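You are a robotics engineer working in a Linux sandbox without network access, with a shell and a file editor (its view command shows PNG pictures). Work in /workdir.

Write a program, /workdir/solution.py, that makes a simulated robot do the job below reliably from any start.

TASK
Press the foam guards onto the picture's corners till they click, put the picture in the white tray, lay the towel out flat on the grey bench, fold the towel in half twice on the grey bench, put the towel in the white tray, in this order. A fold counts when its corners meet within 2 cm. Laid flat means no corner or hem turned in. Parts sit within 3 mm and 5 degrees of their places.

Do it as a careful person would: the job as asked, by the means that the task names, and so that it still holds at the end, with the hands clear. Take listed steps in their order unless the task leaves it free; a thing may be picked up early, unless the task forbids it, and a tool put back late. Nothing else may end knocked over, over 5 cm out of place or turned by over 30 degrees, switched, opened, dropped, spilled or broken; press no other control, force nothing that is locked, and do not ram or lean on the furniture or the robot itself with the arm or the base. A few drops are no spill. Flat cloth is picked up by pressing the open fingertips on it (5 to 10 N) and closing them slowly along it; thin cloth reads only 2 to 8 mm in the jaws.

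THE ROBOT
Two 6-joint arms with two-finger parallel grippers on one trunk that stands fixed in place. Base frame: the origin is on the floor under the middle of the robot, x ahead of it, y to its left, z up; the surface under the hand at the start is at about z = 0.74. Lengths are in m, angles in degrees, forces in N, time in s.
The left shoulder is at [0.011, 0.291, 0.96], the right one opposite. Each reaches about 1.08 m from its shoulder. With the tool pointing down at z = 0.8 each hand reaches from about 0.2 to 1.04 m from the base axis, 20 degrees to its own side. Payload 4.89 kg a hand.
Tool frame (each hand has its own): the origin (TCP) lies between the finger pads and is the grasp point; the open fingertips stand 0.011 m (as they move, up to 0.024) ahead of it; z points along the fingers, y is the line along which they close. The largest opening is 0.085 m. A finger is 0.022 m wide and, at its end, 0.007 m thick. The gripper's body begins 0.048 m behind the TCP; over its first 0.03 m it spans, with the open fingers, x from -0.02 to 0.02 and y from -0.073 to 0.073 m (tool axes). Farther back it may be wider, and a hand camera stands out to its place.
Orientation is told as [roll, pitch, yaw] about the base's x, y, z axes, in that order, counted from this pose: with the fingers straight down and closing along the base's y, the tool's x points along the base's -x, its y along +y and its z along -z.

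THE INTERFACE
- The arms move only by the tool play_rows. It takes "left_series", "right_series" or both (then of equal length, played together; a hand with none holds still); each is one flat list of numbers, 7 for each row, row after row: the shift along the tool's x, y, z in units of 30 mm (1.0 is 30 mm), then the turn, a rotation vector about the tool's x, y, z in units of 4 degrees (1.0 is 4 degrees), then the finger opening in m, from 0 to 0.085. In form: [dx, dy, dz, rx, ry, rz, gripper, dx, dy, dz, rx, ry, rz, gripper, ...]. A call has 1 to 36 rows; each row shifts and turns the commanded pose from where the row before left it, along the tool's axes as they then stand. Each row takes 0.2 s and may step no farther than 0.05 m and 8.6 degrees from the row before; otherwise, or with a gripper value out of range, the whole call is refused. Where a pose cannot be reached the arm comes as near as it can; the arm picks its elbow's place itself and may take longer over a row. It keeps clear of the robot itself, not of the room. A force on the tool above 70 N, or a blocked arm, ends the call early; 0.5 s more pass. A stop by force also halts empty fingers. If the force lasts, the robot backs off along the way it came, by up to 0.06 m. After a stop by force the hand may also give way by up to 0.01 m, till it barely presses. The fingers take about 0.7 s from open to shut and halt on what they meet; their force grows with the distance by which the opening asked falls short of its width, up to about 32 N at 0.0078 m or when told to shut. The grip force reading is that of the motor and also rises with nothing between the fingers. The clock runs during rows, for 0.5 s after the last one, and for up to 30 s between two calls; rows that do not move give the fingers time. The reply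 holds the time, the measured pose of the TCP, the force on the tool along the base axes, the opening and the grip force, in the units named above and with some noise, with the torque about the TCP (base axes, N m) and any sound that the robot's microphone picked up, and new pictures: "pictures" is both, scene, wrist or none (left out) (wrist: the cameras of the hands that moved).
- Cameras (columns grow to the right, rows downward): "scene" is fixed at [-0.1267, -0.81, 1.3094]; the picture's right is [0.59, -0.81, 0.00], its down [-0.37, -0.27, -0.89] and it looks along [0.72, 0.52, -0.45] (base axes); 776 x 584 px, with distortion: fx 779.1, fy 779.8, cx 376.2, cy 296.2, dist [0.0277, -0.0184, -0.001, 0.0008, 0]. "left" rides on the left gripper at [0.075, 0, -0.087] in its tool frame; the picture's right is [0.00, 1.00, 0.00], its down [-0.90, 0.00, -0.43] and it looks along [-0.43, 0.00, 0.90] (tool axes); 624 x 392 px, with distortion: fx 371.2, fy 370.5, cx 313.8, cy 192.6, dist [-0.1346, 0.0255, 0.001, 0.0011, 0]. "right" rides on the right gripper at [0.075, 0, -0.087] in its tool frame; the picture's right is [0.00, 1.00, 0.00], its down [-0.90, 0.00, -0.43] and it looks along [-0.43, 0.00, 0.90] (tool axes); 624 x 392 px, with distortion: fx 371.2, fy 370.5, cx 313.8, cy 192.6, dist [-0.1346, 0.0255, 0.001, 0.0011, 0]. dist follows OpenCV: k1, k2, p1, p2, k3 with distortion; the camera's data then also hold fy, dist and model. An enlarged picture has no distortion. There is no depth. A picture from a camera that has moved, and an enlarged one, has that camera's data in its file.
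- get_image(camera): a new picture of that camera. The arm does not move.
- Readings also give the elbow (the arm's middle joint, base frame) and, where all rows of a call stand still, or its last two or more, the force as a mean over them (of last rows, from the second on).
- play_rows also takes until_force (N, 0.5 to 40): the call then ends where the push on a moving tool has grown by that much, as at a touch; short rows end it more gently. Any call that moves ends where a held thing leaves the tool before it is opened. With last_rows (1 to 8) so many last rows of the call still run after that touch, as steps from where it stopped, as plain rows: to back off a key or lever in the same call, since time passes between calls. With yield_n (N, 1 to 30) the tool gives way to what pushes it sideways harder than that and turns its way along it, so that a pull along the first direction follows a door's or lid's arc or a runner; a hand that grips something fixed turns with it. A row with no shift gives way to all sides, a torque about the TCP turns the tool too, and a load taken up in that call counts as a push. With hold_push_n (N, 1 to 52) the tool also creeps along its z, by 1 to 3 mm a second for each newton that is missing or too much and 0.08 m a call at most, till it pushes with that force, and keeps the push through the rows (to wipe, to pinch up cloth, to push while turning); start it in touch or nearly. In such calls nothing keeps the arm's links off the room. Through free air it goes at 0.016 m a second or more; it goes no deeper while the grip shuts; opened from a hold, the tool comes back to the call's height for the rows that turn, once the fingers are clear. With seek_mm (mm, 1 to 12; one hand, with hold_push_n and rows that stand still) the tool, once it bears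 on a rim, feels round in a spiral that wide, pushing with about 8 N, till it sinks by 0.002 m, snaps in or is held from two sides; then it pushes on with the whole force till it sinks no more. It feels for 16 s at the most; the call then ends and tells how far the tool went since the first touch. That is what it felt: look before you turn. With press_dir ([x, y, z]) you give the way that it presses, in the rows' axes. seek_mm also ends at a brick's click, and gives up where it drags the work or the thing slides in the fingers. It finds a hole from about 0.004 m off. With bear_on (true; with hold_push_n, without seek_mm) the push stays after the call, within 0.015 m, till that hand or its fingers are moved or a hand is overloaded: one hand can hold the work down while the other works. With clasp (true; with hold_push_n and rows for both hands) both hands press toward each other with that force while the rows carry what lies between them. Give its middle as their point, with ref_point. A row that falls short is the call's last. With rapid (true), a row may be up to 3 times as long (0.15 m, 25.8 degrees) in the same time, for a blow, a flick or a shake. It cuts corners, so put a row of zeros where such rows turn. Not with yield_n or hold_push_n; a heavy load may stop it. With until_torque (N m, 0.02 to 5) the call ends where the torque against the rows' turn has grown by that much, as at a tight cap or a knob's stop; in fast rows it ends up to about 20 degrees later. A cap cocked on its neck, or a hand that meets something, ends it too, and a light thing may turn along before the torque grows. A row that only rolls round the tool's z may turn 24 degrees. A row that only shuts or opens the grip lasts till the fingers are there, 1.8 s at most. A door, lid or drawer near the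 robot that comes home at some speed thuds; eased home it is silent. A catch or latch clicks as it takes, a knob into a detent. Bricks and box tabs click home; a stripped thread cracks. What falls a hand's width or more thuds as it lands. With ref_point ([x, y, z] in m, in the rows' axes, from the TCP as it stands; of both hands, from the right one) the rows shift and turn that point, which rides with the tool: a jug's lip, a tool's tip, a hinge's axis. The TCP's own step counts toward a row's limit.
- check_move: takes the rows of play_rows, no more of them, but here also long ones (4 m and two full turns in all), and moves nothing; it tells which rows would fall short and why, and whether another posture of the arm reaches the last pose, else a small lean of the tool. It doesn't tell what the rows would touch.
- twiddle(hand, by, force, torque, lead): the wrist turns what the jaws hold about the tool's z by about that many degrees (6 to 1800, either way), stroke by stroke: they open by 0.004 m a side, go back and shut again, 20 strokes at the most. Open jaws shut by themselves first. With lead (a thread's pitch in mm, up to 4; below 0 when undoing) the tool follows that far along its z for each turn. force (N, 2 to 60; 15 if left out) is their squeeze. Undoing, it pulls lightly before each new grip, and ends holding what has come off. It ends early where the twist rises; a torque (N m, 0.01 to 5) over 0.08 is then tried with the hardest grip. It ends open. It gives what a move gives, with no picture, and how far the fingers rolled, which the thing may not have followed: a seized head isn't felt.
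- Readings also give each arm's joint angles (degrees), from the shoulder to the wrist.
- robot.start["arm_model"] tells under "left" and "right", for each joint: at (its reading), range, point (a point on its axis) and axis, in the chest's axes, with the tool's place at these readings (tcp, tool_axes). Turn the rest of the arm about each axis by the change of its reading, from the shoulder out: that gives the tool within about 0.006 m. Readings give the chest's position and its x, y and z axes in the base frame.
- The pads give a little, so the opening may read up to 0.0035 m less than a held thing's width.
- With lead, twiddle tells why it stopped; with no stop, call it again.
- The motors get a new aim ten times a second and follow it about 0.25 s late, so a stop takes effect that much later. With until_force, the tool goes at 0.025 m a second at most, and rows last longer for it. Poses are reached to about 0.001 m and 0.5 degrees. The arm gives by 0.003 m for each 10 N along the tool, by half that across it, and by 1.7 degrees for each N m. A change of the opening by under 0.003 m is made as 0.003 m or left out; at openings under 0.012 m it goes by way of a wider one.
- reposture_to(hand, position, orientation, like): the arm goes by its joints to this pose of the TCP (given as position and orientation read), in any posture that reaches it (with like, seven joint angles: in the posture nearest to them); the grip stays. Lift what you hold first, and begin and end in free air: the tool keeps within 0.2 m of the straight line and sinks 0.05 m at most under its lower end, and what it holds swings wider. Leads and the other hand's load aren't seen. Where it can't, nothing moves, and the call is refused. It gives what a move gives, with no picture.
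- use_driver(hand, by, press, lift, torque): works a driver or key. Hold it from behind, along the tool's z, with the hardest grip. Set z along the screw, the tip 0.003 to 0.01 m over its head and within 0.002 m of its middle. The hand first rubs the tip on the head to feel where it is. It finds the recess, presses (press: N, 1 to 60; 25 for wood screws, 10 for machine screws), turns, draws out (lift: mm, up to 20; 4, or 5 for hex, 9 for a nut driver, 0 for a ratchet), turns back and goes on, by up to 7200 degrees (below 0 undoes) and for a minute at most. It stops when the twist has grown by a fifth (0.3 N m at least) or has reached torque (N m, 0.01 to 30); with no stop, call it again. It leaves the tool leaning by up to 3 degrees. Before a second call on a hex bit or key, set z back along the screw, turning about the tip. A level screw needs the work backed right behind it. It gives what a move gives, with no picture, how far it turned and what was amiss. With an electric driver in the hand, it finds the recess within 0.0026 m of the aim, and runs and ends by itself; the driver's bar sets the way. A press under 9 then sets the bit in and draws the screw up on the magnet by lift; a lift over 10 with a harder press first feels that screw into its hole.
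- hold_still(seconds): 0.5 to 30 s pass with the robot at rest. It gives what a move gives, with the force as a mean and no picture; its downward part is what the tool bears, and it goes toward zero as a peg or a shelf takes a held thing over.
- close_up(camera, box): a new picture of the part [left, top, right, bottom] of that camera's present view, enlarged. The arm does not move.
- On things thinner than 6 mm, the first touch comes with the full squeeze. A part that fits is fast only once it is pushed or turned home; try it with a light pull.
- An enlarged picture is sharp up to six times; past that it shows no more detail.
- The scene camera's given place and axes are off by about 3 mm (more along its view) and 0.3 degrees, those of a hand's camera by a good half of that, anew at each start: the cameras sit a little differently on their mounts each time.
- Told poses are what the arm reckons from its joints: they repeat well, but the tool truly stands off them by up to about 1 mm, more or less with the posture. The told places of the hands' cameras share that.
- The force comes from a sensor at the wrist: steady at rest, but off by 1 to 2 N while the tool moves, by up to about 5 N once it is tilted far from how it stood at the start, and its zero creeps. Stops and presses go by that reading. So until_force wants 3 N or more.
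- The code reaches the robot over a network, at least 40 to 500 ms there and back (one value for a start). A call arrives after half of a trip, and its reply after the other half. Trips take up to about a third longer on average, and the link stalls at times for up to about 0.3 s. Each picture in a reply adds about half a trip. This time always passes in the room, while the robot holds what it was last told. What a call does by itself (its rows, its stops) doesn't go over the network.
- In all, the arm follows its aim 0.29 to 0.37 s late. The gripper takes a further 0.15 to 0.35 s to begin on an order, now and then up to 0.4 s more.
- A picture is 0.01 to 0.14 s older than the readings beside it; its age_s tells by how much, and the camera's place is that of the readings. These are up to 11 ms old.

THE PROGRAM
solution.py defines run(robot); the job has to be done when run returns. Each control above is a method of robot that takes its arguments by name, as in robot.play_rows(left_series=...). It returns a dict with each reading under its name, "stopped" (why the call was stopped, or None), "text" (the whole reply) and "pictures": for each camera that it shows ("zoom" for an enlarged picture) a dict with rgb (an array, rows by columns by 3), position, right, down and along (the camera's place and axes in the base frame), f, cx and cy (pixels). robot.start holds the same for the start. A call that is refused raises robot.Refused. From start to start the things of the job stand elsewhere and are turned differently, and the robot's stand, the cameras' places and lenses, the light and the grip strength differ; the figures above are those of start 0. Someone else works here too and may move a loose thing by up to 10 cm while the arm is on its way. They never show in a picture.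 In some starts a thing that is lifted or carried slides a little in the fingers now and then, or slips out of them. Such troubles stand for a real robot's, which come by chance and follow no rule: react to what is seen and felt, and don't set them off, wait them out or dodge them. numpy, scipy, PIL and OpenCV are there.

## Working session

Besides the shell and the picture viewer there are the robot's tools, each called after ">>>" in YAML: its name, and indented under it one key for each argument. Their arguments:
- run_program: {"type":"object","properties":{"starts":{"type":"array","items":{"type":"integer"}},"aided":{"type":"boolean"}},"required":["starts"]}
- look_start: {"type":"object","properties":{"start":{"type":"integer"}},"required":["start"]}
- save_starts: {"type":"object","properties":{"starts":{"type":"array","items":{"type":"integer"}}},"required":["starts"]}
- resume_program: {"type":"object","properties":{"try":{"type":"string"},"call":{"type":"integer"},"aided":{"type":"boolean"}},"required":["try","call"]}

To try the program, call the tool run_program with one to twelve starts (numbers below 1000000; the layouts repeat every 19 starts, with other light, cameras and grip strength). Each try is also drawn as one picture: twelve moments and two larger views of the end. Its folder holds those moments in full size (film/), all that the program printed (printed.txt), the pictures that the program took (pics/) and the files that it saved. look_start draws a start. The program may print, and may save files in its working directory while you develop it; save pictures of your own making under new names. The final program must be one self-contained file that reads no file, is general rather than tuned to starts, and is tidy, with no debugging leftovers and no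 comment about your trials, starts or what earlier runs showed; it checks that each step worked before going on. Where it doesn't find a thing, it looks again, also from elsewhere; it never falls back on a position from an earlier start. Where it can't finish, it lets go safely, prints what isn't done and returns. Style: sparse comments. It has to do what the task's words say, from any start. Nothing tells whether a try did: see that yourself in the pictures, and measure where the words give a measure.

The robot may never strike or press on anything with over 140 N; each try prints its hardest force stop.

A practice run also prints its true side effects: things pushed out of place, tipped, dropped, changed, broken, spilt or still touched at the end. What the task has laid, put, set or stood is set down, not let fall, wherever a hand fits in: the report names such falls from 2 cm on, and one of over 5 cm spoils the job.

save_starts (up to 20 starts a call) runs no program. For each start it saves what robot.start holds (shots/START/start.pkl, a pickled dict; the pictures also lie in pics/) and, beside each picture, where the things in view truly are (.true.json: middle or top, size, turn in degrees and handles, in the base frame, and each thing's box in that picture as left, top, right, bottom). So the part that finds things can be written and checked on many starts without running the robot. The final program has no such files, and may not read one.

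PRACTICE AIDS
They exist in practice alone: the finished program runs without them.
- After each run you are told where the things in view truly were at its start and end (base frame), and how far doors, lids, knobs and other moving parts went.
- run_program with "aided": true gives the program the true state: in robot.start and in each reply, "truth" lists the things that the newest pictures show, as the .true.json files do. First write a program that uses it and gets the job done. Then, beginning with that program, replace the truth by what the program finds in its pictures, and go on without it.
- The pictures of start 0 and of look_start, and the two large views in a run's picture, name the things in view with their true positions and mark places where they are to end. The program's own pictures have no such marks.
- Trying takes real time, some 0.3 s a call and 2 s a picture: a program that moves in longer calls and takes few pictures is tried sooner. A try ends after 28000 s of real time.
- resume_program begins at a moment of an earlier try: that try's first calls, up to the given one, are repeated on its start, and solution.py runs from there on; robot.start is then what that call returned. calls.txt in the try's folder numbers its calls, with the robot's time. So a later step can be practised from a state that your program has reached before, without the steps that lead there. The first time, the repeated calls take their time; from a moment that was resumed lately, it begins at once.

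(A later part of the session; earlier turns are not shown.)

```bash
cd /workdir && sed -n 1,250p dev/rigid.py
```

```text
class Unfinished(Exception):
    pass


def seat(frame, k):
    """The pose of a guard on the frame's corner k."""
    corner = -(oblong(*FRAME_SIZE) - oblong(0.037, 0.037))[k]
    return np.array([*place(frame, corner)[:2], frame[2] + 90 * k])


def beyond(pose, size, P):
    """How far points lie outside an oblong thing."""
    return (np.abs(local(pose, P)) - np.array(size) / 2).max(-1)


def bar_grips(frame):
    """Tool poses over the middles of the frame's long bars."""
    return [(place(frame, (0, side * (FRAME_SIZE[1] - BAR) / 2), 0.8), down(frame[2] + flip)) for side in (1, -1) for flip in (0, 180)]


class Packer(Scout):
    """The steps with the board, the guards and the picture."""

    def overlook(self, x, slant, spread=0.0):
        self.travel({h: eye(np.array([x, (0.285 + spread) * SIDE[h] - 0.135, BENCH]), 0.54, 0, slant) for h in HANDS}, pictures='wrist')
        return [self.view(h) for h in HANDS]

    def survey(self):
        """Finds the bench's front edge first, since the shelf over the bench limits the later views."""
        views = []
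        for x, spread in ((0.36, 0), (0.4, 0.12)):
            views += self.overlook(x, -2, spread)
            front = find_front(views)
            if front is not None:
                break
        else:
            raise Unfinished('the bench was not found')
        self.front = front
        for depth, slant, spread in ((0.42, 18, 0), (0.25, 8, 0.12), (0.5, 26, 0.2)):
            views += self.overlook(front + depth, slant, spread)
            self.tray = find_tray(views, (0.6, -0.45), (0.4, 0.45))
            self.frame = find_frame(views, (0.6, 0.05), (0.4, 0.5))
            self.board = None if self.frame is None else find_board(views, self.frame, 0.3, front)
            self.towel = Cloth(views, (0.6, -0.1), (0.45, 0.45), BENCH + 0.01)
            if self.tray is not None and self.board is not None and self.towel.found:
                self.plan_lane()
                log('survey', len(views), 'front %.3f' % front, fact(self, 'grey bench'), miss(self, 'white tray', self.tray), miss(self, 'picture', self.frame), miss(self, 'picture board', self.board))  #D
                return
        raise Unfinished('the board, the picture, the towel and the tray were not all found')

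    def ground(self, p):
        """The height of what lies under p."""
        if beyond(self.tray, TRAY_SIZE, p) < 0:
            return TRAY_FLOOR
        return BOARD_TOP if beyond(self.board, BOARD_SIZE, p) < 0 else BENCH

    def locate_frame(self, h, aside=0.0, rounds=3):
        """Looks at the picture from above, or from that far toward the board's middle; looks again if it has moved."""
        foot, yaw = self.ground(self.frame), lean_and_yaw(self.rot[h])[1]
        spot = at(self.frame, foot) + aside * unit(at(self.board - self.frame, 0))
        for rise, half, yaw in ((0.3, 0.14, yaw + wrap(self.frame[2] - yaw, 180)), (0.45, 0.3, 0), (0.5, 0.45, 90 * SIDE[h])):
            view = self.look(h, spot, rise, yaw)
            frame = find_frame([view], self.frame, half, foot)
            if frame is not None:
                frame[2] = self.frame[2] + wrap(frame[2] - self.frame[2], 180)
                shifted, self.frame = apart(frame, self.frame) > 0.025, frame
                if shifted and foot == TRAY_FLOOR:
                    self.locate_tray()
                elif shifted:
                    self.locate_board(self.board)
                return self.locate_frame(h, aside, rounds - 1) if rounds and (shifted or self.ground(frame) != foot) else view
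        raise Unfinished('the picture was not found')

    def grip_frame(self, h, grip):
        """Takes the frame by a long bar; grip is an index into bar_grips."""
        (p, R), foot = bar_grips(self.frame)[grip], self.ground(self.frame)
        self.travel({h: (at(p, foot + 0.11), R, 0.034)}, pictures='wrist')
        frame, agree = fit_frame([self.view(h)], self.frame, foot)
        log('bar agree %.2f' % agree, miss(self, 'picture', frame))  #D
        if agree < 0.4:
            return False
        self.frame = frame
        p, R = bar_grips(frame)[grip]
        self.move(h, (at(p, foot + 0.085), R))
        self.move(h, (at(p, BENCH + 0.021),), until_force=4)
        self.move(h, (self.pos[h] + 0.002 * UP,), (None, None, 0.0))
        log('bar', self.gap(h), mm([[self.pos[h][2] - foot, 0]]))  #D
        if abs(self.gap(h) - BAR) < 0.004:
            return True
        self.move(h, (None, None, 0.034), (at(p, foot + 0.11),))
        return False

    def plan_lane(self):
        """Chooses the strip of bench for the towel: beside the tray and in reach of both hands."""
        self.near = max(0.40, self.front + 0.035)
        tray_side = place(self.tray, oblong(*TRAY_SIZE))[:, 1].max()
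        self.lane = max(tray_side + 0.228, 0.595 - math.sqrt(max(0.885 ** 2 - (self.near + 0.155) ** 2, 0)))

    def board_shift(self, clearing):
        """The slide of the board that brings the guards' work, or else the picture, in easy reach, and may free the lane."""
        def cost(shift):
            work = [apart(p + shift, BASE['left']) for p in place(self.board, oblong(0.133, 0.25))]
            far = min(apart(p + shift, BASE['right']) for p, _ in bar_grips(self.frame)) if clearing else max(work)
            overhang = self.front + 0.09 - self.board[0] - shift[0]
            return abs(shift[0]) + np.maximum((far - 0.87, (0.325 - min(work)) * (not clearing), overhang), 0) @ (10, 5, 20)

        self.plan_lane()
        aside = max(0, self.lane + 0.20 - place(self.board, oblong(*BOARD_SIZE))[:, 1].min()) * clearing
        return min((aside * Y + dx * X for dx in np.arange(-20, 21) / 100), key=cost)

    def slide_board(self, clearing):
        """Slides the board by the picture, which sits between its stops."""
        h = 'left'
        for _ in range(5):
            shift = self.board_shift(clearing)
            if np.linalg.norm(shift) < 0.015 or self.ground(self.frame) != BOARD_TOP:
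                return
            grips = bar_grips(self.frame)
            grip = min(range(4), key=lambda k: apart(grips[k][0], self.board) + 1e-4 * abs(wrap(lean_and_yaw(grips[k][1])[1]))
                       - 20 * min(self.ease(h, grips[k], (grips[k][0] + shift, grips[k][1])), 0))
            if self.grip_frame(h, grip):
                self.home = self.board if self.home is None else self.home
                start = self.pos[h].copy()
                self.move(h, (start + shift[1] * Y - 0.001 * UP,), (start + shift - 0.001 * UP,), step=0.013)
                moved = at(self.pos[h] - start, 0)
                self.frame, self.board = self.frame + moved, self.board + moved
                self.move(h, (None, None, 0.034), (at(self.pos[h], 0.86),))
            self.locate_board(self.board)
            self.locate_frame(h)
            log('pulled', shift.round(3), 'lane %.3f %.3f' % (self.near, self.lane), miss(self, 'picture board', self.board), miss(self, 'picture', self.frame))  #D
        raise Unfinished('the board could not be slid out of the way')

    def locate_board(self, near):
        views = []
        for rise, yaw, half in ((0.42, 0, 0.3), (0.45, 60, 0.3), (0.5, -50, 0.45)):
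            views.append(self.look('left', at(near, BOARD_TOP), rise, yaw))
            board = find_board(views, near, half, self.front)
            if board is not None and apart(board, near) > 0.05 and len(views) == 1:
                near = board
            elif board is not None:
                board[2] = self.board[2] + wrap(board[2] - self.board[2], 180)
                self.board = board
                return views
        raise Unfinished('the board was not found')

    def loose_guards(self, view):
        """Looks for guards that are on no corner yet; gives each with the height of its top and the view that shows it."""
        spot = at(2 * self.board - self.frame, BOARD_TOP)
        for rise, yaw in ((0, 0), (0.3, None), (0.4, 0), (0.4, 90), (0.5, -60)):
            if rise:
                view = self.look('left', spot if yaw is None else at(self.board, BOARD_TOP), rise, yaw)
            for top in GUARD_TOPS[:3 if rise else 1]:
                guards = [(guard, top, view) for guard in find_guards([view], spot, 0.14 + rise / 2, top)
                          if all(apart(guard, seat(self.frame, k)) > 0.025 for k in self.clicked)]
                if guards:
                    return guards
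        raise Unfinished('no loose guard was found')

    def fit_guards(self):
        """Each guard goes on the corner that matches its place among the four."""
        h = 'left'
        self.uncover()
        self.slide_board(clearing=False)
        guards = self.loose_guards(self.locate_frame(h, 0.04))
        self.calibrate(h, [guard for guard, _, _ in guards], guards[0][1])
        for _ in range(18):
            guards, plans = self.loose_guards(self.locate_frame(h, 0.04)), []
            log('frame', miss(self, 'picture', self.frame), 'loose', len(guards))  #D
            for n, side in itertools.product(range(len(guards)), (0, 1)):
                strays = {k: apart(guards[n][0], self.stock(k)) for k in {0, 1, 2, 3} - self.clicked}
                corners = sorted(strays, key=strays.get)
                start, end = (self.guard_grip(pose, side) for pose in (guards[n][0], seat(self.frame, corners[0])))
                wound = abs(last_joint(h, *start)) > 170
                way = self.path([{h: start}] * (not wound) + [{h: end}], 0.03)[h]
                cost = len(way) - 20000 * min(self.ease(h, *way[1:]) - 0.008, 0) + 100 * (strays[corners[0]] > 0.025) + 150 * wound
                plans.append((cost, n, side, corners, wound))
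            _, n, side, corners, wound = min(plans)
            if wound:
                self.turn_guard(*guards[n], 1 - side)
                continue
            over = self.take_guard(*guards[n], side)
            k = None if over is None else self.set_guard(corners, side, over)
            if k is not None and self.press_guard(k):
                self.clicked.add(k)
            if len(self.clicked) == 4:
                return
        raise Unfinished('not all guards clicked on')

    def stock(self, k):
        """The place on the board's free half that matches corner k."""
        return 2 * self.board - self.frame + 0.8 * (seat(self.frame, k) - self.frame)

    @staticmethod
    def guard_grip(pose, side, z=0.8):
        """The tool pose across a guard's full width, with the camera on its inner side."""
        return place(pose, np.roll((-0.007, 0), side), z), down(pose[2] + 180 + 90 * side)

    def take_guard(self, guard, top, overview, side):
        """Grips a loose guard; gives how far the TCP then stands over its top."""
        h, sight = 'left', at(guard, top) - overview.c
        self.travel({h: (*self.guard_grip(guard, side, max(top, GUARD_TOPS[0]) + 0.065), 0.062)}, height=0.84, pictures='wrist')
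        view, fits = self.view(h), []
        for z in GUARD_TOPS:
            guess = at(overview.c + sight * (z - overview.c[2]) / sight[2], guard[2])
            pose, agree = fit_guard([view], guess, z, (0.007, 0.005, 0.003, 0.0015))
            fits.append((agree - 40 * apart(pose, guess), z, pose))
        agree, top, guard = max(fits, key=lambda fit: fit[0])
        log('guard', [round(f[0], 2) for f in fits], miss(self, 'corner guard', guard, 360))  #D
        if agree < 0.4:
            return None
        p, R = self.guard_grip(guard, side, top + GUARD_GRIP)
        self.move(h, (p + 0.017 * UP, R))
        self.move(h, (p,), until_force=5)
        if not self.cut:
            self.move(h, *[(None, None, opening) for opening in (0.05, 0.045, 0.04, 0.035, 0.031, 0.027)])
            log(' grip', self.gap(h), self.last[h + '_finger_force'], self.force(h), inhand(self, side), 'over %.1f' % (1000 * (self.measured(h)[0][2] - top - GUARD_GRIP)))  #D
            if not self.cut and self.holds_guard():
                return self.measured(h)[0][2] - top
        self.move(h, (None, None, 0.07), (p + 0.06 * UP,))
        return None

    def put_guard(self, pose, side, over):
        h, (p, R) = 'left', self.guard_grip(pose, side, 0.819)
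        self.move(h, (at(self.pos[h], 0.819),), (p, R), step=0.03)
        if self.cut:
            self.move(h, (at(self.pos[h], 0.819),), (p, R), step=0.03)
        self.move(h, (at(p, self.ground(p) + GUARD_HEIGHT + over - 0.004),), until_force=4)
        self.move(h, (None, None, 0.07), (), (at(p, 0.86),))

    def turn_guard(self, guard, top, overview, side):
        """Turns a guard on its spot, for when the grip that suits its corner is beyond the wrist's stop."""
        over = self.take_guard(guard, top, overview, side)
        if over is not None:
            self.put_guard(guard - math.copysign(40, last_joint('left', *self.guard_grip(guard, side))) * UP, side, over)

    def holds_guard(self):
        return 0.0283 < self.gap('left') < 0.051 and self.squeeze('left') > 6

    def see_held(self, side, over):
        """The pose of the held guard, which the grip may squash, how far the TCP stands over its top, and how well the picture agrees."""
        view, (p, R) = self.view('left'), self.measured('left')
        held = at(p + 0.007 * R[:, 0], lean_and_yaw(R)[1] - 180 - 90 * side)

        def fit(over):
            return fit_guard([view], held, p[2] - over, (0.007, 0.005, 0.003, 0.0015), np.roll((1, min(self.gap('left') / 0.048, 1)), side))

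        depths = over + np.arange(-0.009, 0.0121, 0.0015)
        agrees = np.array([fit(depth)[1] for depth in depths])
        over = np.average(depths, weights=np.maximum(agrees - agrees.max() + 0.15, 0)) - GUARD_BEVEL
        return fit(over + GUARD_BEVEL / 2)[0], over, agrees.max()
```

```bash
cd /workdir && sed -n 250,470p dev/rigid.py; cat dev/scout.py dev/main.py
```

```text
        return fit(over + GUARD_BEVEL / 2)[0], over, agrees.max()

    def set_guard(self, corners, side, over):
        """Carries the held guard low to the first of the corners that takes it and starts it on; gives that corner."""
        h, foot = 'left', self.ground(self.frame)
        level = foot + FRAME_HEIGHT + GUARD_HEIGHT
        for k in corners:
            p, R = self.guard_grip(seat(self.frame, k), side, level + over + 0.004)
            self.move(h, (at(self.pos[h], 0.819),), (at(p, 0.819), R), (p,), (), (), (), step=0.03, pictures='wrist')
            for attempt in range(5):
                if self.squeeze(h) < 6:
                    self.move(h, (None, None, OPEN), (at(self.pos[h], 0.86),))
                    return None
                squashed = self.gap(h) < 0.045
                held, seen_over, agree = self.see_held(side, over)
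                frame, fits = fit_frame([self.view(h)], self.frame, foot)
                log(' over', k, self.gap(h), 'agree %.2f %.2f' % (agree, fits), 'over %.1f seen %.1f' % (1000 * (over - GUARD_GRIP), 1000 * (seen_over - GUARD_GRIP)), inhand(self, side), miss(self, 'corner guard', held, 360), 'seat', seatmiss(self.frame, k), seatmiss(frame, k))  #D
                if agree < 0.55 or fits < 0.3 or apart(frame, self.frame) > 0.008 or squashed and attempt:
                    break
                over = over if squashed else seen_over
                goal, rest = seat(frame if attempt % 2 else self.frame, k), level + over
                spin = turn(UP, wrap(goal[2] - held[2]))
                p, R = at(goal, rest + 0.003) + spin @ at(self.pos[h] - held, 0), spin @ self.rot[h]
                self.move(h, (p, R), (), pictures='wrist' if squashed else 'none')
                if squashed:
                    continue
                self.heard = ''
                self.move(h, (at(p, rest - 0.0085),), step=0.003, until_force=6)
                sunk = rest - self.pos[h][2]
                log(' in %.1f' % (1000 * sunk), self.force(h), truemiss(k, self.frame))  #D
                if -0.005 < sunk < 0.007:
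                    self.move(h, (), (), (), hold_push_n=15, seek_mm=4)
                    log(' seek %.1f' % (1000 * (rest - self.measured(h)[0][2])), self.force(h), truemiss(k, self.frame))  #D
                if self.measured(h)[0][2] < rest - 0.005:
                    self.move(h, (None, None, 0.06), (at(self.pos[h], rest + 0.03),))
                    return k
                self.move(h, (at(p, level + over + 0.004),), (), pictures='wrist')
            if not squashed:
                break
        self.put_guard(at(self.stock(k), seat(self.frame, k)[2]), side, over)
        return None

    def press_guard(self, k):
        """Presses a started guard home with shut fingers."""
        h, home = 'left', self.ground(self.frame) + FRAME_HEIGHT + GUARD_CAP + tip_lead(0)
        for spot in ((-0.005, -0.005), (0.006, -0.009), (-0.009, 0.006)):
            p = place(seat(self.frame, k), spot, home)
            self.move(h, (None, None, 0.0), (p + 0.03 * UP,), (p + 0.013 * UP,))
            self.move(h, (p - 0.004 * UP,), step=0.004, until_force=5)
            if self.pos[h][2] > home - 0.003:
                self.go({h: (), 'rows': 6}, hold_push_n=35)
            level = self.measured(h)[0][2] - home
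            log(' press %.1f' % (1000 * level), 'snap' in self.heard, self.force(h))  #D
            self.move(h, (p + 0.03 * UP,))
            if 'snap' in self.heard and abs(level) < 0.003:
                return True
            if level > 0.0075:
                break
        return False

    def watch_tray(self):
        """Checks with the left camera that the tray is still where it was."""
        self.travel({'left': eye(at(self.tray, TRAY_RIM), 0.4, -90, 45)}, pictures='wrist')
        tray = find_tray([self.view('left')], self.tray, 0.3)
        log('watch', None if tray is None else miss(self, 'white tray', tray))  #D
        if tray is not None and apart(tray, self.tray) > 0.015:
            self.tray = at(tray, self.tray[2] + wrap(tray[2] - self.tray[2], 180))

    def locate_tray(self):
        views = []
        for rise, yaw in ((0.42, 0), (0.45, 70), (0.5, -50)):
            views.append(self.look('right', at(self.tray, TRAY_RIM), rise, yaw))
            tray = find_tray(views, self.tray, 0.33)
            if tray is not None:
                self.tray = at(tray, self.tray[2] + wrap(tray[2] - self.tray[2], 180))
                return views
        raise Unfinished('the tray was not found')

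    def slide_tray(self, goal):
        """Slides the tray by the middle of a long wall."""
        h = 'right'

        def wall(pose, side, flip):
            return place(pose, (side * (TRAY_SIZE[0] / 2 - 0.001), 0), TRAY_RIM + 0.003), down(pose[2] + flip)

        self.tray_home = self.tray if self.tray_home is None else self.tray_home
        for _ in range(4):
            goal = at(goal, self.tray[2] + wrap(goal[2] - self.tray[2], 180))
            if apart(self.tray, goal) < 0.008 and abs(goal[2] - self.tray[2]) < 6:
                return
            grip = max(itertools.product((1, -1), (90, -90)), key=lambda grip: min(
                self.ease(h, wall(self.tray, *grip), wall(goal, *grip)), 0.01) - 0.001 * wall(self.tray, *grip)[0][1] - 1e-6 * abs(wrap(self.tray[2] + grip[1])))
            p, R = wall(self.tray, *grip)
            self.travel({h: (p + 0.035 * UP, R, 0.03)})
            self.move(h, (p,), until_force=5)
            if not self.cut:
                self.move(h, (None, None, 0.0))
                log('wall', self.gap(h), self.force(h))  #D
                if 0.0005 < self.gap(h) < 0.01:
                    self.move(h, wall(goal, *grip), step=0.012)
                    log('slid', self.force(h))  #D
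                    self.tray = goal
            self.move(h, (None, None, 0.03), (), (at(self.pos[h], 0.87),))
            self.locate_tray()
            log('tray', mm(self.tray - goal), miss(self, 'white tray', self.tray))  #D
        raise Unfinished('the tray could not be slid')

    def restore_tray(self):
        if self.tray_home is not None:
            self.slide_tray(self.tray_home)

    def in_tray(self, ahead, left):
        """A pose in the tray, turned along its length."""
        axis = at(self.tray, wrap(self.tray[2] + 90, 180))
        return at(place(axis, (ahead, left)), axis[2])

    def berth(self, grip, left=-0.031):
        """The picture's pose by the tray's far right corner, with the gripped bar toward the middle."""
        return self.in_tray(0.025, left) + 180 * (grip > 1) * UP

    def box_picture(self):
        """Sets the picture down in the tray and slides it aside, so that the towel's corners will lie free."""
        h = 'right'
        self.locate_tray()
        self.locate_frame(h)
        for attempt in range(5):
            def cost(grip):
                start, end = bar_grips(self.frame)[grip], bar_grips(self.berth(grip))[grip]
                rolls = last_joint(h, *start), last_joint(h, *end)
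                ease = min(self.ease(h, start, end, (start[0] + 0.06 * UP, start[1])), abs(beyond(self.tray, TRAY_SIZE, start[0])) - 0.03)
                return abs(rolls[1] - rolls[0]) + abs(rolls[0]) / 4 - 20000 * min(ease - 0.01, 0)

            grip = sorted(range(4), key=cost)[attempt == 3]
            if self.grip_frame(h, grip):
                self.carry_picture(h, grip)
            view = self.locate_frame(h)
            log('boxed', miss(self, 'picture', self.frame), fact(self, 'picture'), mm(local(self.in_tray(0, 0), self.frame)))  #D
            inside = beyond(self.tray, TRAY_SIZE, place(self.frame, oblong(*FRAME_SIZE))).max() < 0
            if inside and (attempt > 1 or apart(self.frame, self.berth(grip)) < 0.015 and abs(wrap(self.frame[2] - self.berth(grip)[2], 180)) < 10):
                return self.check_guards(h, view)
            self.locate_tray()
        raise Unfinished('the picture is not in the tray')

    def carry_picture(self, h, grip):
        """Brings the gripped picture to its berth and lets go; stops where it slips out."""
        high, low = TRAY_RIM + 0.045 + FRAME_GRIP, TRAY_FLOOR + FRAME_GRIP
        p, R = bar_grips(self.berth(grip, -0.01))[grip]
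        self.move(h, (at(self.pos[h], high),), (at(p, high), R), step=0.03)
        log('carried', self.gap(h), self.force(h), fact(self, 'picture'))  #D
        if self.gap(h) > 0.01:
            self.watch_tray()
            p, R = bar_grips(self.berth(grip, -0.01))[grip]
            self.move(h, (at(p, high), R), step=0.03)
        if self.gap(h) > 0.01:
            self.move(h, (at(p, low - 0.006),), until_force=5)
            if 0.003 < self.pos[h][2] - low < 0.04:
                self.move(h, (at(p, low),), until_force=12)
            log('set down %.1f' % (1000 * (self.pos[h][2] - low)), self.force(h))  #D
            if self.pos[h][2] < low + 0.012:
                self.move(h, (at(bar_grips(self.berth(grip))[grip][0], self.pos[h][2] + 0.001),), step=0.01)
        self.frame = at(self.pos[h] - (FRAME_SIZE[1] - BAR) / 2 * self.rot[h][:, 1] * (1, -1, -1, 1)[grip], lean_and_yaw(self.rot[h])[1] - 180 * (grip % 2))
        self.move(h, (None, None, 0.034), (), (at(self.pos[h], max(self.pos[h][2], 0.86)),))

    def check_guards(self, h, view):
        """Sees that the guards still sit on the boxed picture, and calibrates the hand's camera by them."""
        top, seats = TRAY_FLOOR + FRAME_HEIGHT + GUARD_CAP, [seat(self.frame, k) for k in range(4)]
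        fits = [fit_guard([view], pose, top, (0.008, 0.005, 0.003, 0.0015)) for pose in seats]
        log('seats', [(round(agree, 2), round(1000 * apart(pose, goal), 1)) for (pose, agree), goal in zip(fits, seats)])  #D
        if any(agree < 0.35 or apart(pose, goal) > 0.007 for (pose, agree), goal in zip(fits, seats)):
            print('Not done: a guard does not seem to sit on its corner')
        self.calibrate(h, seats, top)

    def board_push(self, start, shift, swing=0.0):
        """The margin and the first and last tool pose of a push on the edge of the board at start, along one of its axes."""
        yaw, end, plans = bearing(shift), start + shift, []
        back = np.abs(local((0, 0, start[2]), unit(shift))) @ BOARD_SIZE / 2 + 0.011
        rim = place(end, oblong(*BOARD_SIZE) * np.array([1, 0.5, 0])[:, None, None])
        for flip, lean in itertools.product((0, 180), (0, 25)):
            first, last = [(at(pose, BENCH + 0.005 + lean / 6000) - (back + gap + lean / 8000) * heading(a) - tip_lead(OPEN) * R[:, 2], R)
                           for pose, gap, a in ((start, 0.018, yaw), (end, 0, yaw + swing)) for R in [tilt(down(a + flip), -heading(a), lean)]]
            margin = min(0.01, self.ease('left', first, last, (first[0] + 0.1 * UP, first[1])), min(first[0][0], last[0][0]) - 0.25,
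                         end[0] - min(self.front + 0.07, start[0]), beyond(self.tray, TRAY_SIZE, rim).min() - 0.02, self.front + 0.62 - rim[..., 0].max())
            plans.append((margin - 1e-6 * abs(wrap(yaw + flip)) - 1e-4 * lean, first, last))
        return max(plans, key=lambda plan: plan[0])

    def restore_board(self):
        """Pushes the board back to its place with both fingertips on an edge, in steps along its own axes."""
        h = 'left'
        for _ in range(10):
            if self.home is None:
                return
            self.locate_board(self.board)
            off, twist = local(self.board, self.home), wrap(self.home[2] - self.board[2], 180)
            log('restore', (off * 1000).round(), round(twist, 1), miss(self, 'picture board', self.board))  #D
            if np.linalg.norm(off) < 0.015 and abs(twist) < 8:
                return
            legs = [math.copysign(max(abs(d), 0.004), d) * heading(self.board[2] + 90 * axis) for axis, d in enumerate(off) if abs(d) > 0.008 or abs(twist) >= 8]
            plans = []
            for stairs, order in itertools.product((1, 2, 3), (1, -1)):
                shifts = np.array(legs[::order] * stairs) / stairs
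                margins = [self.board_push(self.board + done - shift, shift)[0] for done, shift in zip(np.cumsum(shifts, 0), shifts)]
                plans.append((min(margins) + 5 * min(margins[0], 0) - 0.001 * stairs + 0.001 * np.linalg.norm(shifts[0]), shifts[0]))
            shift = max(plans, key=lambda plan: plan[0])[1]
            margin, first, last = self.board_push(self.board, shift, np.clip(twist, -15, 15))
            if margin < -0.02:
                break
            way = unit(shift)
            self.travel({h: (first[0] + 0.025 * UP, first[1], OPEN)}, height=0.84)
            self.move(h, (first[0],), until_force=5)
            if not self.cut:
                self.move(h, (first[0] + 0.018 * way,), last, step=0.016)
                self.board = self.board + shift
            self.move(h, (self.pos[h] - 0.008 * way,), (at(self.pos[h], 0.86) - 0.008 * way,))
        raise Unfinished('the board is not back in its place')
def eye(P, rise, yaw, slant=0.0):
    """The tool pose from which the hand's camera sees P clear of the fingers, from that much higher."""
    R = down(yaw, 17.5 - slant)
    return P + rise * (UP - math.tan(math.radians(slant)) * heading(yaw)) - R @ LENS, R, OPEN


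class Scout(Rig):
    """Adds looking with the hands' cameras."""

    def __init__(self, robot):
        super().__init__(robot)
        self.white = dict.fromkeys(HANDS)
        self.mount = {h: np.zeros(6) for h in HANDS}

    def view(self, h):
        if h not in (self.last.get('pictures') or {}):
            self.move(h, (), pictures='wrist')
        view = View(self.last['pictures'][h], self.measured(h), self.gap(h), self.white[h], self.mount[h])
        self.white[h] = view.white
        return view

    def look(self, h, P, rise, yaw=None, slant=0):
        if yaw is None:
            yaw = lean_and_yaw(self.rot[h])[1]
            yaw = yaw if self.ease(h, eye(P, rise, yaw, slant)) >= 0 else bearing(P - BASE[h])
        ways = sorted(itertools.product((0, 12, 24, 36), range(-150, 181, 30)), key=lambda w: w[0] + abs(w[1]) / 4)
        poses = [eye(P, rise, yaw + swing, slant + lean) for lean, swing in ways]
        pose = next((p for p in poses if p[0][0] < 0.92 and self.ease(h, p) >= 0), None)
        goals = {h: pose or max(poses, key=lambda p: self.ease(h, p))}
        if apart(self.pos[OTHER[h]], P) < min(0.4, apart(PARK[OTHER[h]][0], P) - 0.02):
            goals[OTHER[h]] = PARK[OTHER[h]]
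        self.travel(goals, height=0.86, pictures='wrist')
        return self.view(h)

    def calibrate(self, h, guards, top):
        """Finds how the camera sits on its mount from the guards' apparent shifts between views."""
        middle, yaw = at(np.mean(guards, 0), top), wrap(lean_and_yaw(self.rot[h])[1], 90)
        rows, spots = [], []
        for swing, rise in ((0, 0.2), (90, 0.28), (170, 0.2), (-90, 0.2)):
            view = self.look(h, middle, rise, yaw + swing * SIDE[h])
            for k, guard in enumerate(guards):
                pose, agree = fit_guard([view], guard, top, (0.008, 0.005, 0.003, 0.0025))
                if agree > 0.6:
                    ray = at(pose, top) - view.c
                    flat = (np.eye(3) - np.outer(ray, UP) / ray[2])[:2]
                    rows.append(np.c_[-flat @ view.A.T, -flat @ np.cross(view.A, ray).T, np.kron(np.eye(len(guards))[k], np.eye(2))])
                    spots.append(pose[:2] - guard[:2])
        if len(rows) >= 6:
            J, shift = np.vstack(rows), np.concatenate(spots)
            doubt = np.r_[0.002, 0.002, 0.003, [0.003] * 3, [0.1] * 2 * len(guards)]
            weight = np.ones(len(shift))
            for _ in range(4):
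                fit = np.linalg.solve(J.T @ (J * weight[:, None]) + np.diag((0.0004 / doubt) ** 2), J.T @ (weight * shift))
                weight = 1 / (1 + ((shift - J @ fit) / 0.001) ** 2)
            self.mount[h] += fit[:6]
            log('mount', h, len(rows), (fit[:6] * 1000).round(1), 'rms %.2f' % (1000 * np.std(shift - J @ fit)), [miss(self, 'corner guard', g + [*fit[6 + 2 * k:8 + 2 * k], 0], 360) for k, g in enumerate(guards)])  #D
def run(robot):
    job = Job(robot)

    def attempt(*steps):
        for name, step in steps:
            try:
                step()
            except (Unfinished, robot.Refused, ValueError, IndexError, np.linalg.LinAlgError) as trouble:
                import traceback; log('FAIL', name, traceback.format_exc()[-500:])  #D
                print(f'Not done: {name}, and what follows it ({trouble})')
                return job.let_down()

    attempt(('finding the things', job.survey),
            ('pressing the guards on', job.fit_guards),
            ('making room for the towel', lambda: job.slide_board(clearing=True)),
            ('putting the picture in the tray', job.box_picture),
            ('folding the towel and putting it in the tray', job.pack_towel))
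    attempt(('putting the tray back', job.restore_tray))
    attempt(('putting the board back', job.restore_board))
    job.travel(PARK, pictures='both')
```

```bash
cd /workdir && sed -n 1,215p dev/soft.py
```

```text
TIP = 0.0235
NEST = (-0.01, 0.026)
SETTING = ((0, 0.86, 25, 0.0), (0, 0.795, 25, 0.0), (0.006, 0.776, 25, 0.0))
LEAVING = ((0.022, 0.778, 25, 0.045), (0.032, 0.794, 25, 0.045), (0.045, 0.86, 25, 0.045))


def tip_at(p, R, grip=None):
    """The tool pose that puts the shut fingertips at p."""
    return np.asarray(p, float) - TIP * R[:, 2], R, grip


def astride(pose, holds, wider, z, lean, grip):
    """Both hands' poses at the folded towel's long sides, their fingertips at the holds or that much wider."""
    left = heading(pose[2] + 90)
    return {h: tip_at(place(pose, hold, z) + SIDE[h] * wider * left, tilt(down(pose[2]), -SIDE[h] * left, lean), grip) for h, hold in zip(HANDS, holds)}


def hidden_corner(guess, outline, upper, *outward):
    """A lower layer's corner: on the outline where it shows beyond the upper one, else at the guess but no farther out."""
    return outline + sum(n * min((guess - outline) @ n, 0) for n in outward if (outline - upper) @ n < 0.004)


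class Job(Packer):
    """Adds the steps with the towel."""

    def __init__(self, robot):
        super().__init__(robot)
        self.home, self.tray_home, self.clicked = None, None, set()
        absorb(robot.start)  #D

    def tip(self, h):
        return self.pos[h] + TIP * self.rot[h][:, 2]

    def see_towel(self, z=BENCH + 0.005, views=()):
        """Looks until the towel's whole outline has been in sight."""
        views, spot = list(views), self.towel.centre
        elsewhere = iter([(0.55, self.lane), (0.75, self.lane), (0.6, self.lane - 0.25), (0.6, self.lane + 0.2)])
        for n in range(6):
            if n or not views:
                views.append(self.look('right', at(spot, z), 0.42, 0))
            towel = Cloth(views, (0.6, self.lane), 0.46, z)
            spot = towel.hidden if towel.found else next(elsewhere, None)
            if spot is None or towel.found and n >= 3:
                break
        if not towel.found:
            raise Unfinished('the towel was not found')
        self.towel = towel
        return towel

    def see_lane(self, x, z=BENCH + 0.005):
        """Looks down on the lane with both cameras."""
        self.travel({h: (np.array([x, self.lane + 0.14 * SIDE[h], 1.0]), down(-90 * SIDE[h]), OPEN) for h in HANDS}, pictures='wrist')
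        return self.see_towel(z, [self.view(h) for h in HANDS])

    def pinch(self, spots, opening=0.04, top=0.775):
        """Presses the open fingertips on the cloth and shuts them slowly; tells if every hand holds some."""
        self.travel(PARK | {h: tip_at(at(p, top + 0.045), R, opening) for h, (p, R) in spots.items()})
        self.go({h: tip_at(at(p, top), R) for h, (p, R) in spots.items()})
        for attempt in range(2):
            if attempt:
                self.go({h: (None, None, opening) for h in spots} | {'rows': 3}, {h: tip_at(at(p, top), R) for h, (p, R) in spots.items()})
            for h, (p, R) in spots.items():
                self.move(h, tip_at(at(p, BENCH - 0.005), R), until_force=4)
            self.go(*[{h: (None, None, w) for h in spots} for w in (*np.arange(opening - 0.006, 0.011, -0.006), 0.0)], hold_push_n=7 + 2 * attempt)
            self.go({h: (self.pos[h] + 0.03 * UP,) for h in spots})
            log('pinch', [(self.gap(h), mm(own()[np.linalg.norm(own() - self.tip(h), axis=1).argmin()] - self.tip(h)), int(np.linalg.norm(own() - self.tip(h), axis=1).argmin())) for h in spots])  #D
            spots = {h: (p + 0.006 * unit(at(self.towel.centre - p, 0)), R) for h, (p, R) in spots.items() if self.gap(h) < 0.0015}
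            if not spots:
                return True
        return False

    def let_go(self, hands, opening=0.04):
        """Lowers held cloth until it touches, and opens."""
        self.go({h: tip_at(at(self.tip(h), BENCH + 0.02), self.rot[h]) for h in hands}, until_force=4)
        self.go({h: (None, None, opening) for h in hands} | {'rows': 3}, {h: (at(self.pos[h], 0.88),) for h in hands})

    def uncover(self):
        """Draws the towel off the board if it reaches the picture or the guards."""
        for _ in range(3):
            cloth = self.towel.chart.P[cv2.erode(self.towel.mask, disc(0.008, self.towel.chart.res)) > 0]
            inside = -beyond(self.board, BOARD_SIZE, cloth)
            over, free = cloth[inside > -0.008], cloth[inside < -0.045]
            if np.sum(inside > 0.004) < 20 or not len(free):
                return
            spot = free[np.argmin(np.linalg.norm(free - over.mean(0), axis=1))]
            way = unit(at(spot - over.mean(0), 0))
            log('uncover', len(over), spot.round(3), way.round(2), mm(own()))  #D
            if self.pinch({'left': (spot, down(wrap(bearing(way), 180)))}):
                reach = np.max((spot - over) @ way) - 0.02
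                self.move('left', tip_at(at(spot + 0.3 * reach * way, 0.84), self.rot['left']), tip_at(at(spot + reach * way, 0.82), self.rot['left']), step=0.02)
            self.let_go(['left'])
            self.see_towel(BENCH + 0.01)
            log('uncovered', mm(own()), towel_fact())  #D

    def abreast(self, x, z, width, lean=0, grip=None, **pace):
        """Both hands' fingertips side by side over the lane."""
        return {h: tip_at((x, self.lane + SIDE[h] * width / 2, z), tilt(down(0), X, lean), grip) for h in HANDS} | pace

    def edge_grips(self, towel, tried):
        """The two pinches to lift the towel by, and whether its body will hang on the hands' far side."""
        plans = []
        for (cost, first, second), beyond_hands in itertools.product(towel.edges(), (True, False)):
            half = [min((bearing(tip.behind) - bearing(tip.ahead)) % 360 / 2, 28) for tip in (first, second)]
            pinches = [(first.point + 0.027 * turn(UP, half[0]) @ first.ahead, first.ahead),
                       (second.point + 0.027 * turn(UP, -half[1]) @ second.behind, second.behind)]
            spots = {h: (p, down(bearing(along) + 90 * SIDE[h])) for h, (p, along) in zip(HANDS, pinches[::1 if beyond_hands else -1])}
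            swing = abs(wrap(bearing(spots['left'][0] - spots['right'][0]) - 90))
            cost += sum(weight for pair, weight in tried if all(apart(p, q) < 0.045 for (p, _), q in zip(pinches, pair)))
            if swing < 125:
                plans.append((cost + swing / 1000 + 0.03 * (not beyond_hands), spots, beyond_hands, [p for p, _ in pinches]))
        for _, spots, beyond_hands, pair in sorted(plans, key=lambda plan: plan[0]):
            if self.can_pinch(spots):
                tried.append([pair, 0.12])
                log('edge %.2f' % _, beyond_hands, mm(pair), [round(lean_and_yaw(R)[1]) for _, R in spots.values()], 'of', len(plans), 'best %.2f' % min(p[0] for p in plans))  #D
                return spots, beyond_hands
        return None, None

    def can_pinch(self, spots):
        """Whether the fingers clear the tray and the arms have room from there to the middle of the lane."""
        way = {}
        for h, (p, R) in spots.items():
            yaw = lean_and_yaw(R)[1]
            if beyond(self.tray, TRAY_SIZE, place((*p[:2], yaw), oblong(0.044, 0.11))).min() < 0 or p[0] < self.front:
                return False
            end = self.abreast(self.shelf_free, 1.0, 0.18)[h][0]
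            way[h] = [tip_at(at(p, 0.745), R)] + [(at(p, 0.97) * (1 - t) + end * t, down(yaw * (1 - t))) for t in np.linspace(0, 1, 9)]
        return self.room(way) >= -0.005

    @property
    def shelf_free(self):
        """How far out upright hands can be held high."""
        return min(0.6, self.front + SHELF_SETBACK - 0.09)

    def drape(self, toward):
        """Lifts the towel by an edge, draws the edge taut and lays the towel toward the robot or away from it."""
        both, x = self.abreast, self.shelf_free
        self.go({h: (at(self.pos[h], 0.95),) for h in HANDS}, both(x, 1.0, 0.18), both(x, 1.165, 0.18))
        self.go(both(x, 1.165, 0.35), until_force=3)
        width = self.pos['left'][1] - self.pos['right'][1] - 0.003
        log('taut %.3f' % width, [self.gap(h) for h in HANDS])  #D
        if toward:
            swing = [both(x + 0.18, 1.16, width, 55, step=0.03), both(0.92, 1.16, width, 68, step=0.03), both(0.92, 1.16, width, 68, rows=4)]
            x, short = self.near + 0.01, 0.06
        else:
            swing = [both(self.near - 0.08, 1.165, width, step=0.025), both(self.near - 0.08, 1.165, width, rows=4)]
            x, short = self.near + (0.39 if width < 0.3 else 0.29), -0.06
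        self.go(*swing, both(x + short, 0.79, width, step=0.025), both(x, 0.75, width, step=0.02))
        wide = max(0.33, width + 0.02)
        self.go(both(x, 0.75, width + 0.02, 0, 0.03, rows=3), both(x, 0.746, min(width + 0.04, wide)), both(x, 0.746, wide, step=0.01), both(x, 0.83, wide))

    def trail(self, h):
        """Lifts the pinched towel clear and trails it down across the lane."""
        x = self.near + 0.12
        self.move(h, (at(self.pos[h], 1.0),), *[tip_at((x, self.lane + SIDE[h] * y, z), down(0)) for y, z in ((0.1, 1.22), (-0.1, 1.22), (-0.12, 1.05), (0.1, 0.8))], step=0.03)
        self.towel.centre = np.array([x, self.lane, BENCH])

    def stir(self):
        """Lays the towel anew with one hand, for when two cannot take it."""
        cloth = self.towel.chart.P[cv2.erode(self.towel.mask, disc(0.015, self.towel.chart.res)) > 0]
        spot = cloth[np.argmin(np.linalg.norm(cloth - (self.near + 0.05, self.lane + 0.1, BENCH), axis=1))]
        h = max(HANDS, key=lambda h: self.ease(h, tip_at(spot, down(0))))
        log('stir', h, spot.round(3))  #D
        if self.pinch({h: (spot, down(0))}, top=0.8):
            self.trail(h)
        self.let_go([h])

    def lift(self, spots, toward):
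        held = self.pinch(spots)
        if held:
            self.drape(toward)
        else:
            self.let_go(HANDS)
        return held

    def lay_flat(self, towel):
        tried = []
        for _ in range(24):
            corners = towel.flat()
            if corners is not None and apart(corners.mean(0), (self.near + 0.2, self.lane)) < 0.08:
                return corners, towel.hems(corners)
            spots, toward = self.edge_grips(towel, tried)
            if spots is None:
                self.stir()
            elif self.lift(spots, toward):
                tried[-1][1] = 0.3
            towel = self.see_lane(self.near + 0.22)
        raise Unfinished('the towel does not lie flat')

    def unfold_across(self):
        """Turns the top of the twice-folded towel back to the right."""
        _, _, far_left, near_left = self.towel.corners()[0]
        along = unit(far_left - near_left)
        way = np.cross(along, UP)
        spots = {h: (near_left + back * along + 0.028 * way, tilt(down(bearing(along)), -along * SIDE[h], 9)) for h, back in zip(HANDS, (0.18, 0.027))}
        if self.pinch(spots, top=0.79):
            self.carry_over({h: p + 0.23 * way for h, (p, _) in spots.items()}, way, 0.098, 0.758, 0)
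        else:
            self.let_go(HANDS)
        self.see_lane(self.near + 0.1, BENCH + 0.008)
        log('UNFOLDED', mm(own()[KNOWN['ids']] - own()[KNOWN['ids'][0]]), towel_fact())  #D

    def unfold_lengthwise(self):
        """Lays the once-folded towel out again by its upper hem."""
        near_right, _, _, near_left = self.towel.corners()[0]
        along = np.cross(unit(near_left - near_right), UP)
        spots = {h: (place(at(p, bearing(along)), (0.018, -0.027 * SIDE[h])), down(bearing(along))) for h, p in zip(HANDS, (near_left, near_right))}
        if apart(near_left, near_right) > 0.24 and self.can_pinch(spots):
            self.lift(spots, True)

    def scoop(self, spots, depth, push, lean, layers):
        """Takes an edge: one finger pins the cloth that far in while the other pushes the edge up against it.
        A spot is a point on the edge, the way out across the edge and the upright tool's rotation."""
        wide, pinned = {h: (depth[h] + 0.011) / math.cos(math.radians(lean)) for h in spots}, 0.011 * (layers > 2)

        def pose(h, opening, rise):
```

```bash
cd /workdir && sed -n 215,420p dev/soft.py
```

```text
        def pose(h, opening, rise):
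            p, out, R = spots[h]
            sin = max(math.sin(math.radians(lean)), pinned / (opening + 0.007))
            R, inner = tilt(R, -out, math.degrees(math.asin(sin))), max(0.002 * layers, (opening + 0.007) * sin)
            return at(p - out * depth[h], BENCH + inner + rise) + (out * math.sqrt(1 - sin ** 2) - UP * sin) * opening / 2 - tip_lead(opening) * R[:, 2], R

        rise = max(0.004, LAYER * layers + 0.002 - max(0.002 * layers, (min(wide.values()) + 0.007) * math.sin(math.radians(lean))))
        self.travel({h: (*pose(h, wide[h], rise + 0.06), wide[h]) for h in spots})
        self.go({h: pose(h, wide[h], rise) for h in spots}, step=0.03)
        narrow = max(0.012, 0.004 * layers)
        count = int((max(wide.values()) - narrow) / 0.004) + 1
        steps = {h: [*np.linspace(wide[h], narrow, count), 0.003 * layers + 0.001] for h in spots}
        self.go({h: () for h in spots} | {'rows': 6},
                *[{h: (*pose(h, steps[h][k], rise), steps[h][k + 1] if k < count - 1 else 0.0) for h in spots} for k in range(count + 1)],
                hold_push_n=push)
        log('scoop', [(self.gap(h), round(self.tip(h)[2], 4)) for h in spots])  #D
        return all(self.gap(h) > 0.001 for h in spots)

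    def carry_over(self, goals, way, peak, end, lean, bite=lambda h: 0):
        """Arches the held edge over to the goals, less what bite tells at the top, and slips the fingers off it."""
        start, R, goals = {h: self.tip(h) for h in goals}, dict(self.rot), dict(goals)
        length = np.mean([apart(start[h], goals[h]) for h in goals])
        if 'ids' in KNOWN and KNOWN.get('folding'): note('took', tips=[start[h] for h in HANDS], gaps=[self.gap(h) for h in HANDS])  #D

        def leg(t, z, **pace):
            return {h: tip_at(at(start[h] + (goals[h] - start[h]) * t, z), tilt(R[h], way, -lean * t)) for h in goals} | pace

        self.go(leg(0.03 / length, BENCH + 0.048), leg(0.38, BENCH + peak), leg(0.62, BENCH + peak - 0.005), step=0.022)
        mid = [self.gap(h) for h in HANDS]  #D
        goals = {h: goal - bite(h) * way for h, goal in goals.items()}
        self.go(leg(1 - 0.025 / length, end + 0.03), leg(1, end, step=0.012), step=0.022)
        self.go({h: () for h in goals}, pictures='wrist')  #D
        if KNOWN.get('folding'): note('held', tips=[self.tip(h) for h in HANDS], mid=mid, gaps=[self.gap(h) for h in HANDS])  #D
        self.go({h: (self.pos[h] + 0.006 * way, None, 0.03) for h in goals} | {'rows': 3},
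                {h: (self.pos[h] + 0.035 * UP + 0.012 * way,) for h in goals} | {'step': 0.012},
                {h: (at(self.pos[h] + 0.012 * way, 0.9), R[h]) for h in goals})

    def fold_lengthwise(self, corners, hem, slack):
        """Folds the far hem onto the near one; gives the lower and upper corner on each side if they meet."""
        near_right, far_right, far_left, near_left = corners
        KNOWN['folding'] = 1; note('flat', corners=corners, ids=ids(corners), hem=hem)  #D
        edge, left = unit(far_left - far_right), unit(near_left - near_right)
        out, way = np.cross(edge, UP), np.cross(UP, left)
        spots = {h: (p - SIDE[h] * 0.02 * edge, out, down(bearing(out) - 90 * SIDE[h])) for h, p in zip(HANDS, (far_left, far_right))}
        self.scoop(spots, dict.fromkeys(HANDS, 0.037), 7, 2, 1)
        self.carry_over({'left': near_left - 0.018 * left - 0.029 * way, 'right': near_right + 0.028 * left - 0.029 * way}, way, 0.133, 0.755, 0)
        towel = self.see_lane(self.near + 0.1, BENCH + 0.008)
        outline, pairs = towel.corners()[0], {}
        for h, k in zip(HANDS, (3, 0)):
            upper = towel.top_corner(outline[k], -way, SIDE[h] * left, hem, BENCH + 0.011)
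            pairs[h] = upper if upper is None else (hidden_corner(corners[k] + 0.004 * way, outline[k], upper, way, SIDE[h] * left), upper)
            note('F1' + h, outline=outline, upper=upper, lower=None if upper is None else pairs[h][0])  #D
        log('FOLD1', mm(own()[KNOWN['ids'][1]] - own()[KNOWN['ids'][0]]), mm(own()[KNOWN['ids'][2]] - own()[KNOWN['ids'][3]]), 'seen', [p if p is None else mm(p[1] - p[0]) for p in pairs.values()])  #D
        if all(pair is not None and apart(*pair) < slack for pair in pairs.values()):
            return pairs

    def fold_across(self, pairs, hem, slack):
        """Folds the right side onto the left one; gives the towel's outline if all corners meet."""
        outline = self.towel.corners()[0]
        near_left, near_right = (np.mean(pairs[h], 0) for h in HANDS)
        way = unit(near_left - near_right)
        along = np.cross(way, UP)
        back = {'left': 0.178, 'right': 0.024}
        edge = unit(outline[1] - outline[0])
        self.scoop({h: (outline[0] + edge * ((near_right - outline[0]) @ along + back[h]), -way, tilt(down(bearing(along)), -along * SIDE[h], 9)) for h in HANDS}, dict.fromkeys(HANDS, 0.033), 8, 9, 2)
        short = {'left': 0.026, 'right': 0.014}
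        self.carry_over({h: near_left + along * (back[h] + 0.001) - short[h] * way for h in HANDS}, way, 0.098, 0.764, 39,
                        lambda h: 0.012 * ramp(self.gap(h), 0.0048, 0.006) * (h == 'right'))
        self.towel.centre = near_left + 0.1 * along - 0.07 * way
        towel = self.see_towel(BENCH + 0.012)
        outline = towel.corners()[0]
        upper = towel.top_corner(outline[3], along, way, hem, BENCH + 0.023)
        KNOWN['folding'] = 0; note('F2', outline=outline, upper=upper, near_left=near_left, near_right=near_right, area=towel.area)  #D
        log('FOLD2', *rel(bearing(along)), 'seen', upper if upper is None else mm(upper - pairs['left'][0]), towel_fact())  #D
        if upper is not None:
            stack = [pairs['left'][0] + 0.003 * way, pairs['left'][1], upper, upper + ((outline[3] - upper) @ way - 0.001) * way]
            log('  seen spread %.0f' % (1000 * max(apart(*pair) for pair in itertools.combinations(stack, 2))))  #D
            if max(apart(*pair) for pair in itertools.combinations(stack, 2)) < slack:
                return outline

    def tray_shift(self, holds):
        """The least slide of the tray after which both hands reach into it."""
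        def cost(shift):
            legs = [astride(self.in_tray(*NEST) + shift, holds, *step) for step in SETTING + LEAVING]
            return np.linalg.norm(shift) - 30 * min(self.room({h: [leg[h] for leg in legs] for h in HANDS}) - 0.008, 0)

        return min((ahead * X + left * Y for ahead in (0, 0.03, 0.06, 0.09) for left in (0, *np.arange(0.02, 0.205, 0.015))), key=cost)

    def take_folded(self, outline, bottom):
        """Grips all four layers by the corners and across from them; bottom is the lowest layer's corner.
        Gives the pose that the holds are told in, and the holds."""
        near_right, far_right, far_left, near_left = outline
        yaw = bearing(far_left + far_right - near_left - near_right)
        left = heading(yaw + 90)
        edges = {'left': near_left + (0.042 + (bottom - near_left) @ heading(yaw)) * unit(far_left - near_left), 'right': near_right + 0.15 * unit(far_right - near_right)}
        depth = {'left': 0.048 + np.clip((edges['left'] - bottom) @ left - 0.003, 0, 0.018), 'right': 0.04}
        pose = at(place(at(edges['left'], yaw), (TOWEL_SIZE[1] / 4 - 0.042, -depth['left'])), yaw)
        self.locate_tray()
        shift = self.tray_shift([local(pose, edges[h] - SIDE[h] * depth[h] * left) for h in HANDS])
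        log('carry plan', shift)  #D
        if shift.any():
            self.slide_tray(self.tray + shift)
        self.scoop({h: (edges[h], SIDE[h] * left, down(yaw)) for h in HANDS}, depth, 8, 12, 4)
        self.go({h: () for h in HANDS}, pictures='wrist')  #D
        note('gripped', tips=[self.tip(h) for h in HANDS], gaps=[self.gap(h) for h in HANDS], pose=pose, depth=depth['left'])  #D
        film(self, 'gripped', pose)  #D
        return pose, [local(pose, self.tip(h)) for h in HANDS]

    def box_towel(self, outline, bottom):
        """Carries the folded towel level between both hands and lays it on the picture, or back on the bench if a grip fails."""
        pose, holds = self.take_folded(outline, bottom)
        goal = self.in_tray(*NEST)

        def legs(start, end):
            return [astride(start + t * (end - start), holds, *SETTING[0]) for t in np.linspace(0, 1, 5)[1:]]

        self.go(astride(pose, holds, 0, 0.77, 33, 0.0), astride(pose, holds, *SETTING[0]), step=0.015)
        if min(map(self.gap, HANDS)) > 0.003:
            self.go(*legs(pose, goal), step=0.025)
        self.go({h: () for h in HANDS}, pictures='wrist')  #D
        note('over', gaps=[self.gap(h) for h in HANDS], goal=goal)  #D
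        film(self, 'over', goal)  #D
        if min(map(self.gap, HANDS)) < 0.003 or self.cut:
            self.go({h: (at(self.pos[h], 1.05),) for h in HANDS}, astride(pose, holds, 0, 1.03, 25, 0.0), step=0.03)
            goal = pose
        self.go(*[astride(goal, holds, *step) for step in SETTING], {h: () for h in HANDS}, step=0.012)
        forces = [self.force(h) for h in HANDS]  #D
        film(self, 'set', goal)  #D
        self.go(*[astride(goal, holds, *step) | {'rows': 4} for step in LEAVING], step=0.012)
        film(self, 'left', goal)  #D
        self.travel({'left': (*PARK['left'], OPEN)})
        self.towel.centre = at(goal, BENCH)
        self.see_tray()  #D
        note('boxed', goal=goal, forces=forces)  #D
        log('BOXED', *rel(goal[2]), 'c', mm(local(goal, own()[KNOWN['ids'][0]])), np.round(forces).tolist(), towel_fact())  #D

    def see_tray(self):
        """The towel if some of it lies in the tray."""
        towel = Cloth([self.look('right', at(self.tray, TRAY_RIM), 0.32, self.in_tray(0, 0)[2])], self.tray, 0.25, TRAY_RIM - 0.005)
        return towel if towel.found and beyond(self.tray, TRAY_SIZE, towel.outline).min() < -0.01 else None

    def lies_boxed(self, hem):
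        """Whether the towel lies inside the tray, still folded."""
        towel = self.see_tray()
        if towel is None:
            return False
        corners = towel.corners()[0]
        along = unit(corners[1] + corners[2] - corners[0] - corners[3])
        upper = towel.top_corner(corners[3], along, np.cross(UP, along), hem, TRAY_RIM)
        log('in tray', 'area %.4f' % towel.area, 'out %.0f' % (1000 * beyond(self.tray, TRAY_SIZE, towel.outline).max()), upper if upper is None else mm((upper - corners[3]) @ turn(UP, bearing(along))))  #D
        return 0.019 < towel.area < 0.038 and beyond(self.tray, TRAY_SIZE, towel.outline).max() < 0.008 and (upper is None or apart(upper, corners[3]) < 0.03)

    def unbox(self):
        """Draws the towel out of the tray onto the lane."""
        h = 'right'
        for inset in (0.04, 0.065, 0.09, 0.05, 0.08):
            towel = self.see_tray()
            if towel is None:
                return
            corner, self.towel = towel.corners()[0][3], towel
            if self.pinch({h: (corner + inset * unit(towel.centre - corner), down(self.in_tray(0, 0)[2]))}, top=0.825):
                self.trail(h)
                self.let_go([h])
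            else:
                self.move(h, (None, None, 0.04), (at(self.pos[h], 0.88),))
        if self.see_tray() is not None:
            raise Unfinished('the towel lies badly in the tray and could not be taken out again')

    def pack_towel(self):
        """Lays the towel flat, folds it twice and boxes it; starts over when a step does not come out well."""
        towel = self.see_towel(BENCH + 0.008)
        for attempt in range(8):
            slack = min(0.017 + 0.001 * attempt, 0.021)
            corners, (near, far) = self.lay_flat(towel)
            pairs = self.fold_lengthwise(corners, far, slack)
            outline = pairs and self.fold_across(pairs, near, slack)
            if attempt == 0 and KNOWN.get('force'): outline = None  #D
            if outline is not None:
                self.box_towel(outline, pairs['left'][0])
                self.restore_tray()
                if self.lies_boxed(near):
                    return
            if attempt == 7:
                break
            if outline is not None:
                self.unbox()
            else:
                if pairs:
                    self.unfold_across()
                self.unfold_lengthwise()
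            towel = self.see_lane(self.near + 0.22)
        raise Unfinished('the towel is not neatly folded in the tray')

    def let_down(self):
        """Sets down whatever the hands still hold."""
        for h in HANDS:
            if self.squeeze(h) > 1.5 and self.gap(h) > 0.001:
                self.move(h, (at(self.pos[h], BENCH + 0.025),), until_force=4)
                self.move(h, (None, None, min(self.gap(h) + 0.025, OPEN)), (), (at(self.pos[h], 0.9),))
```

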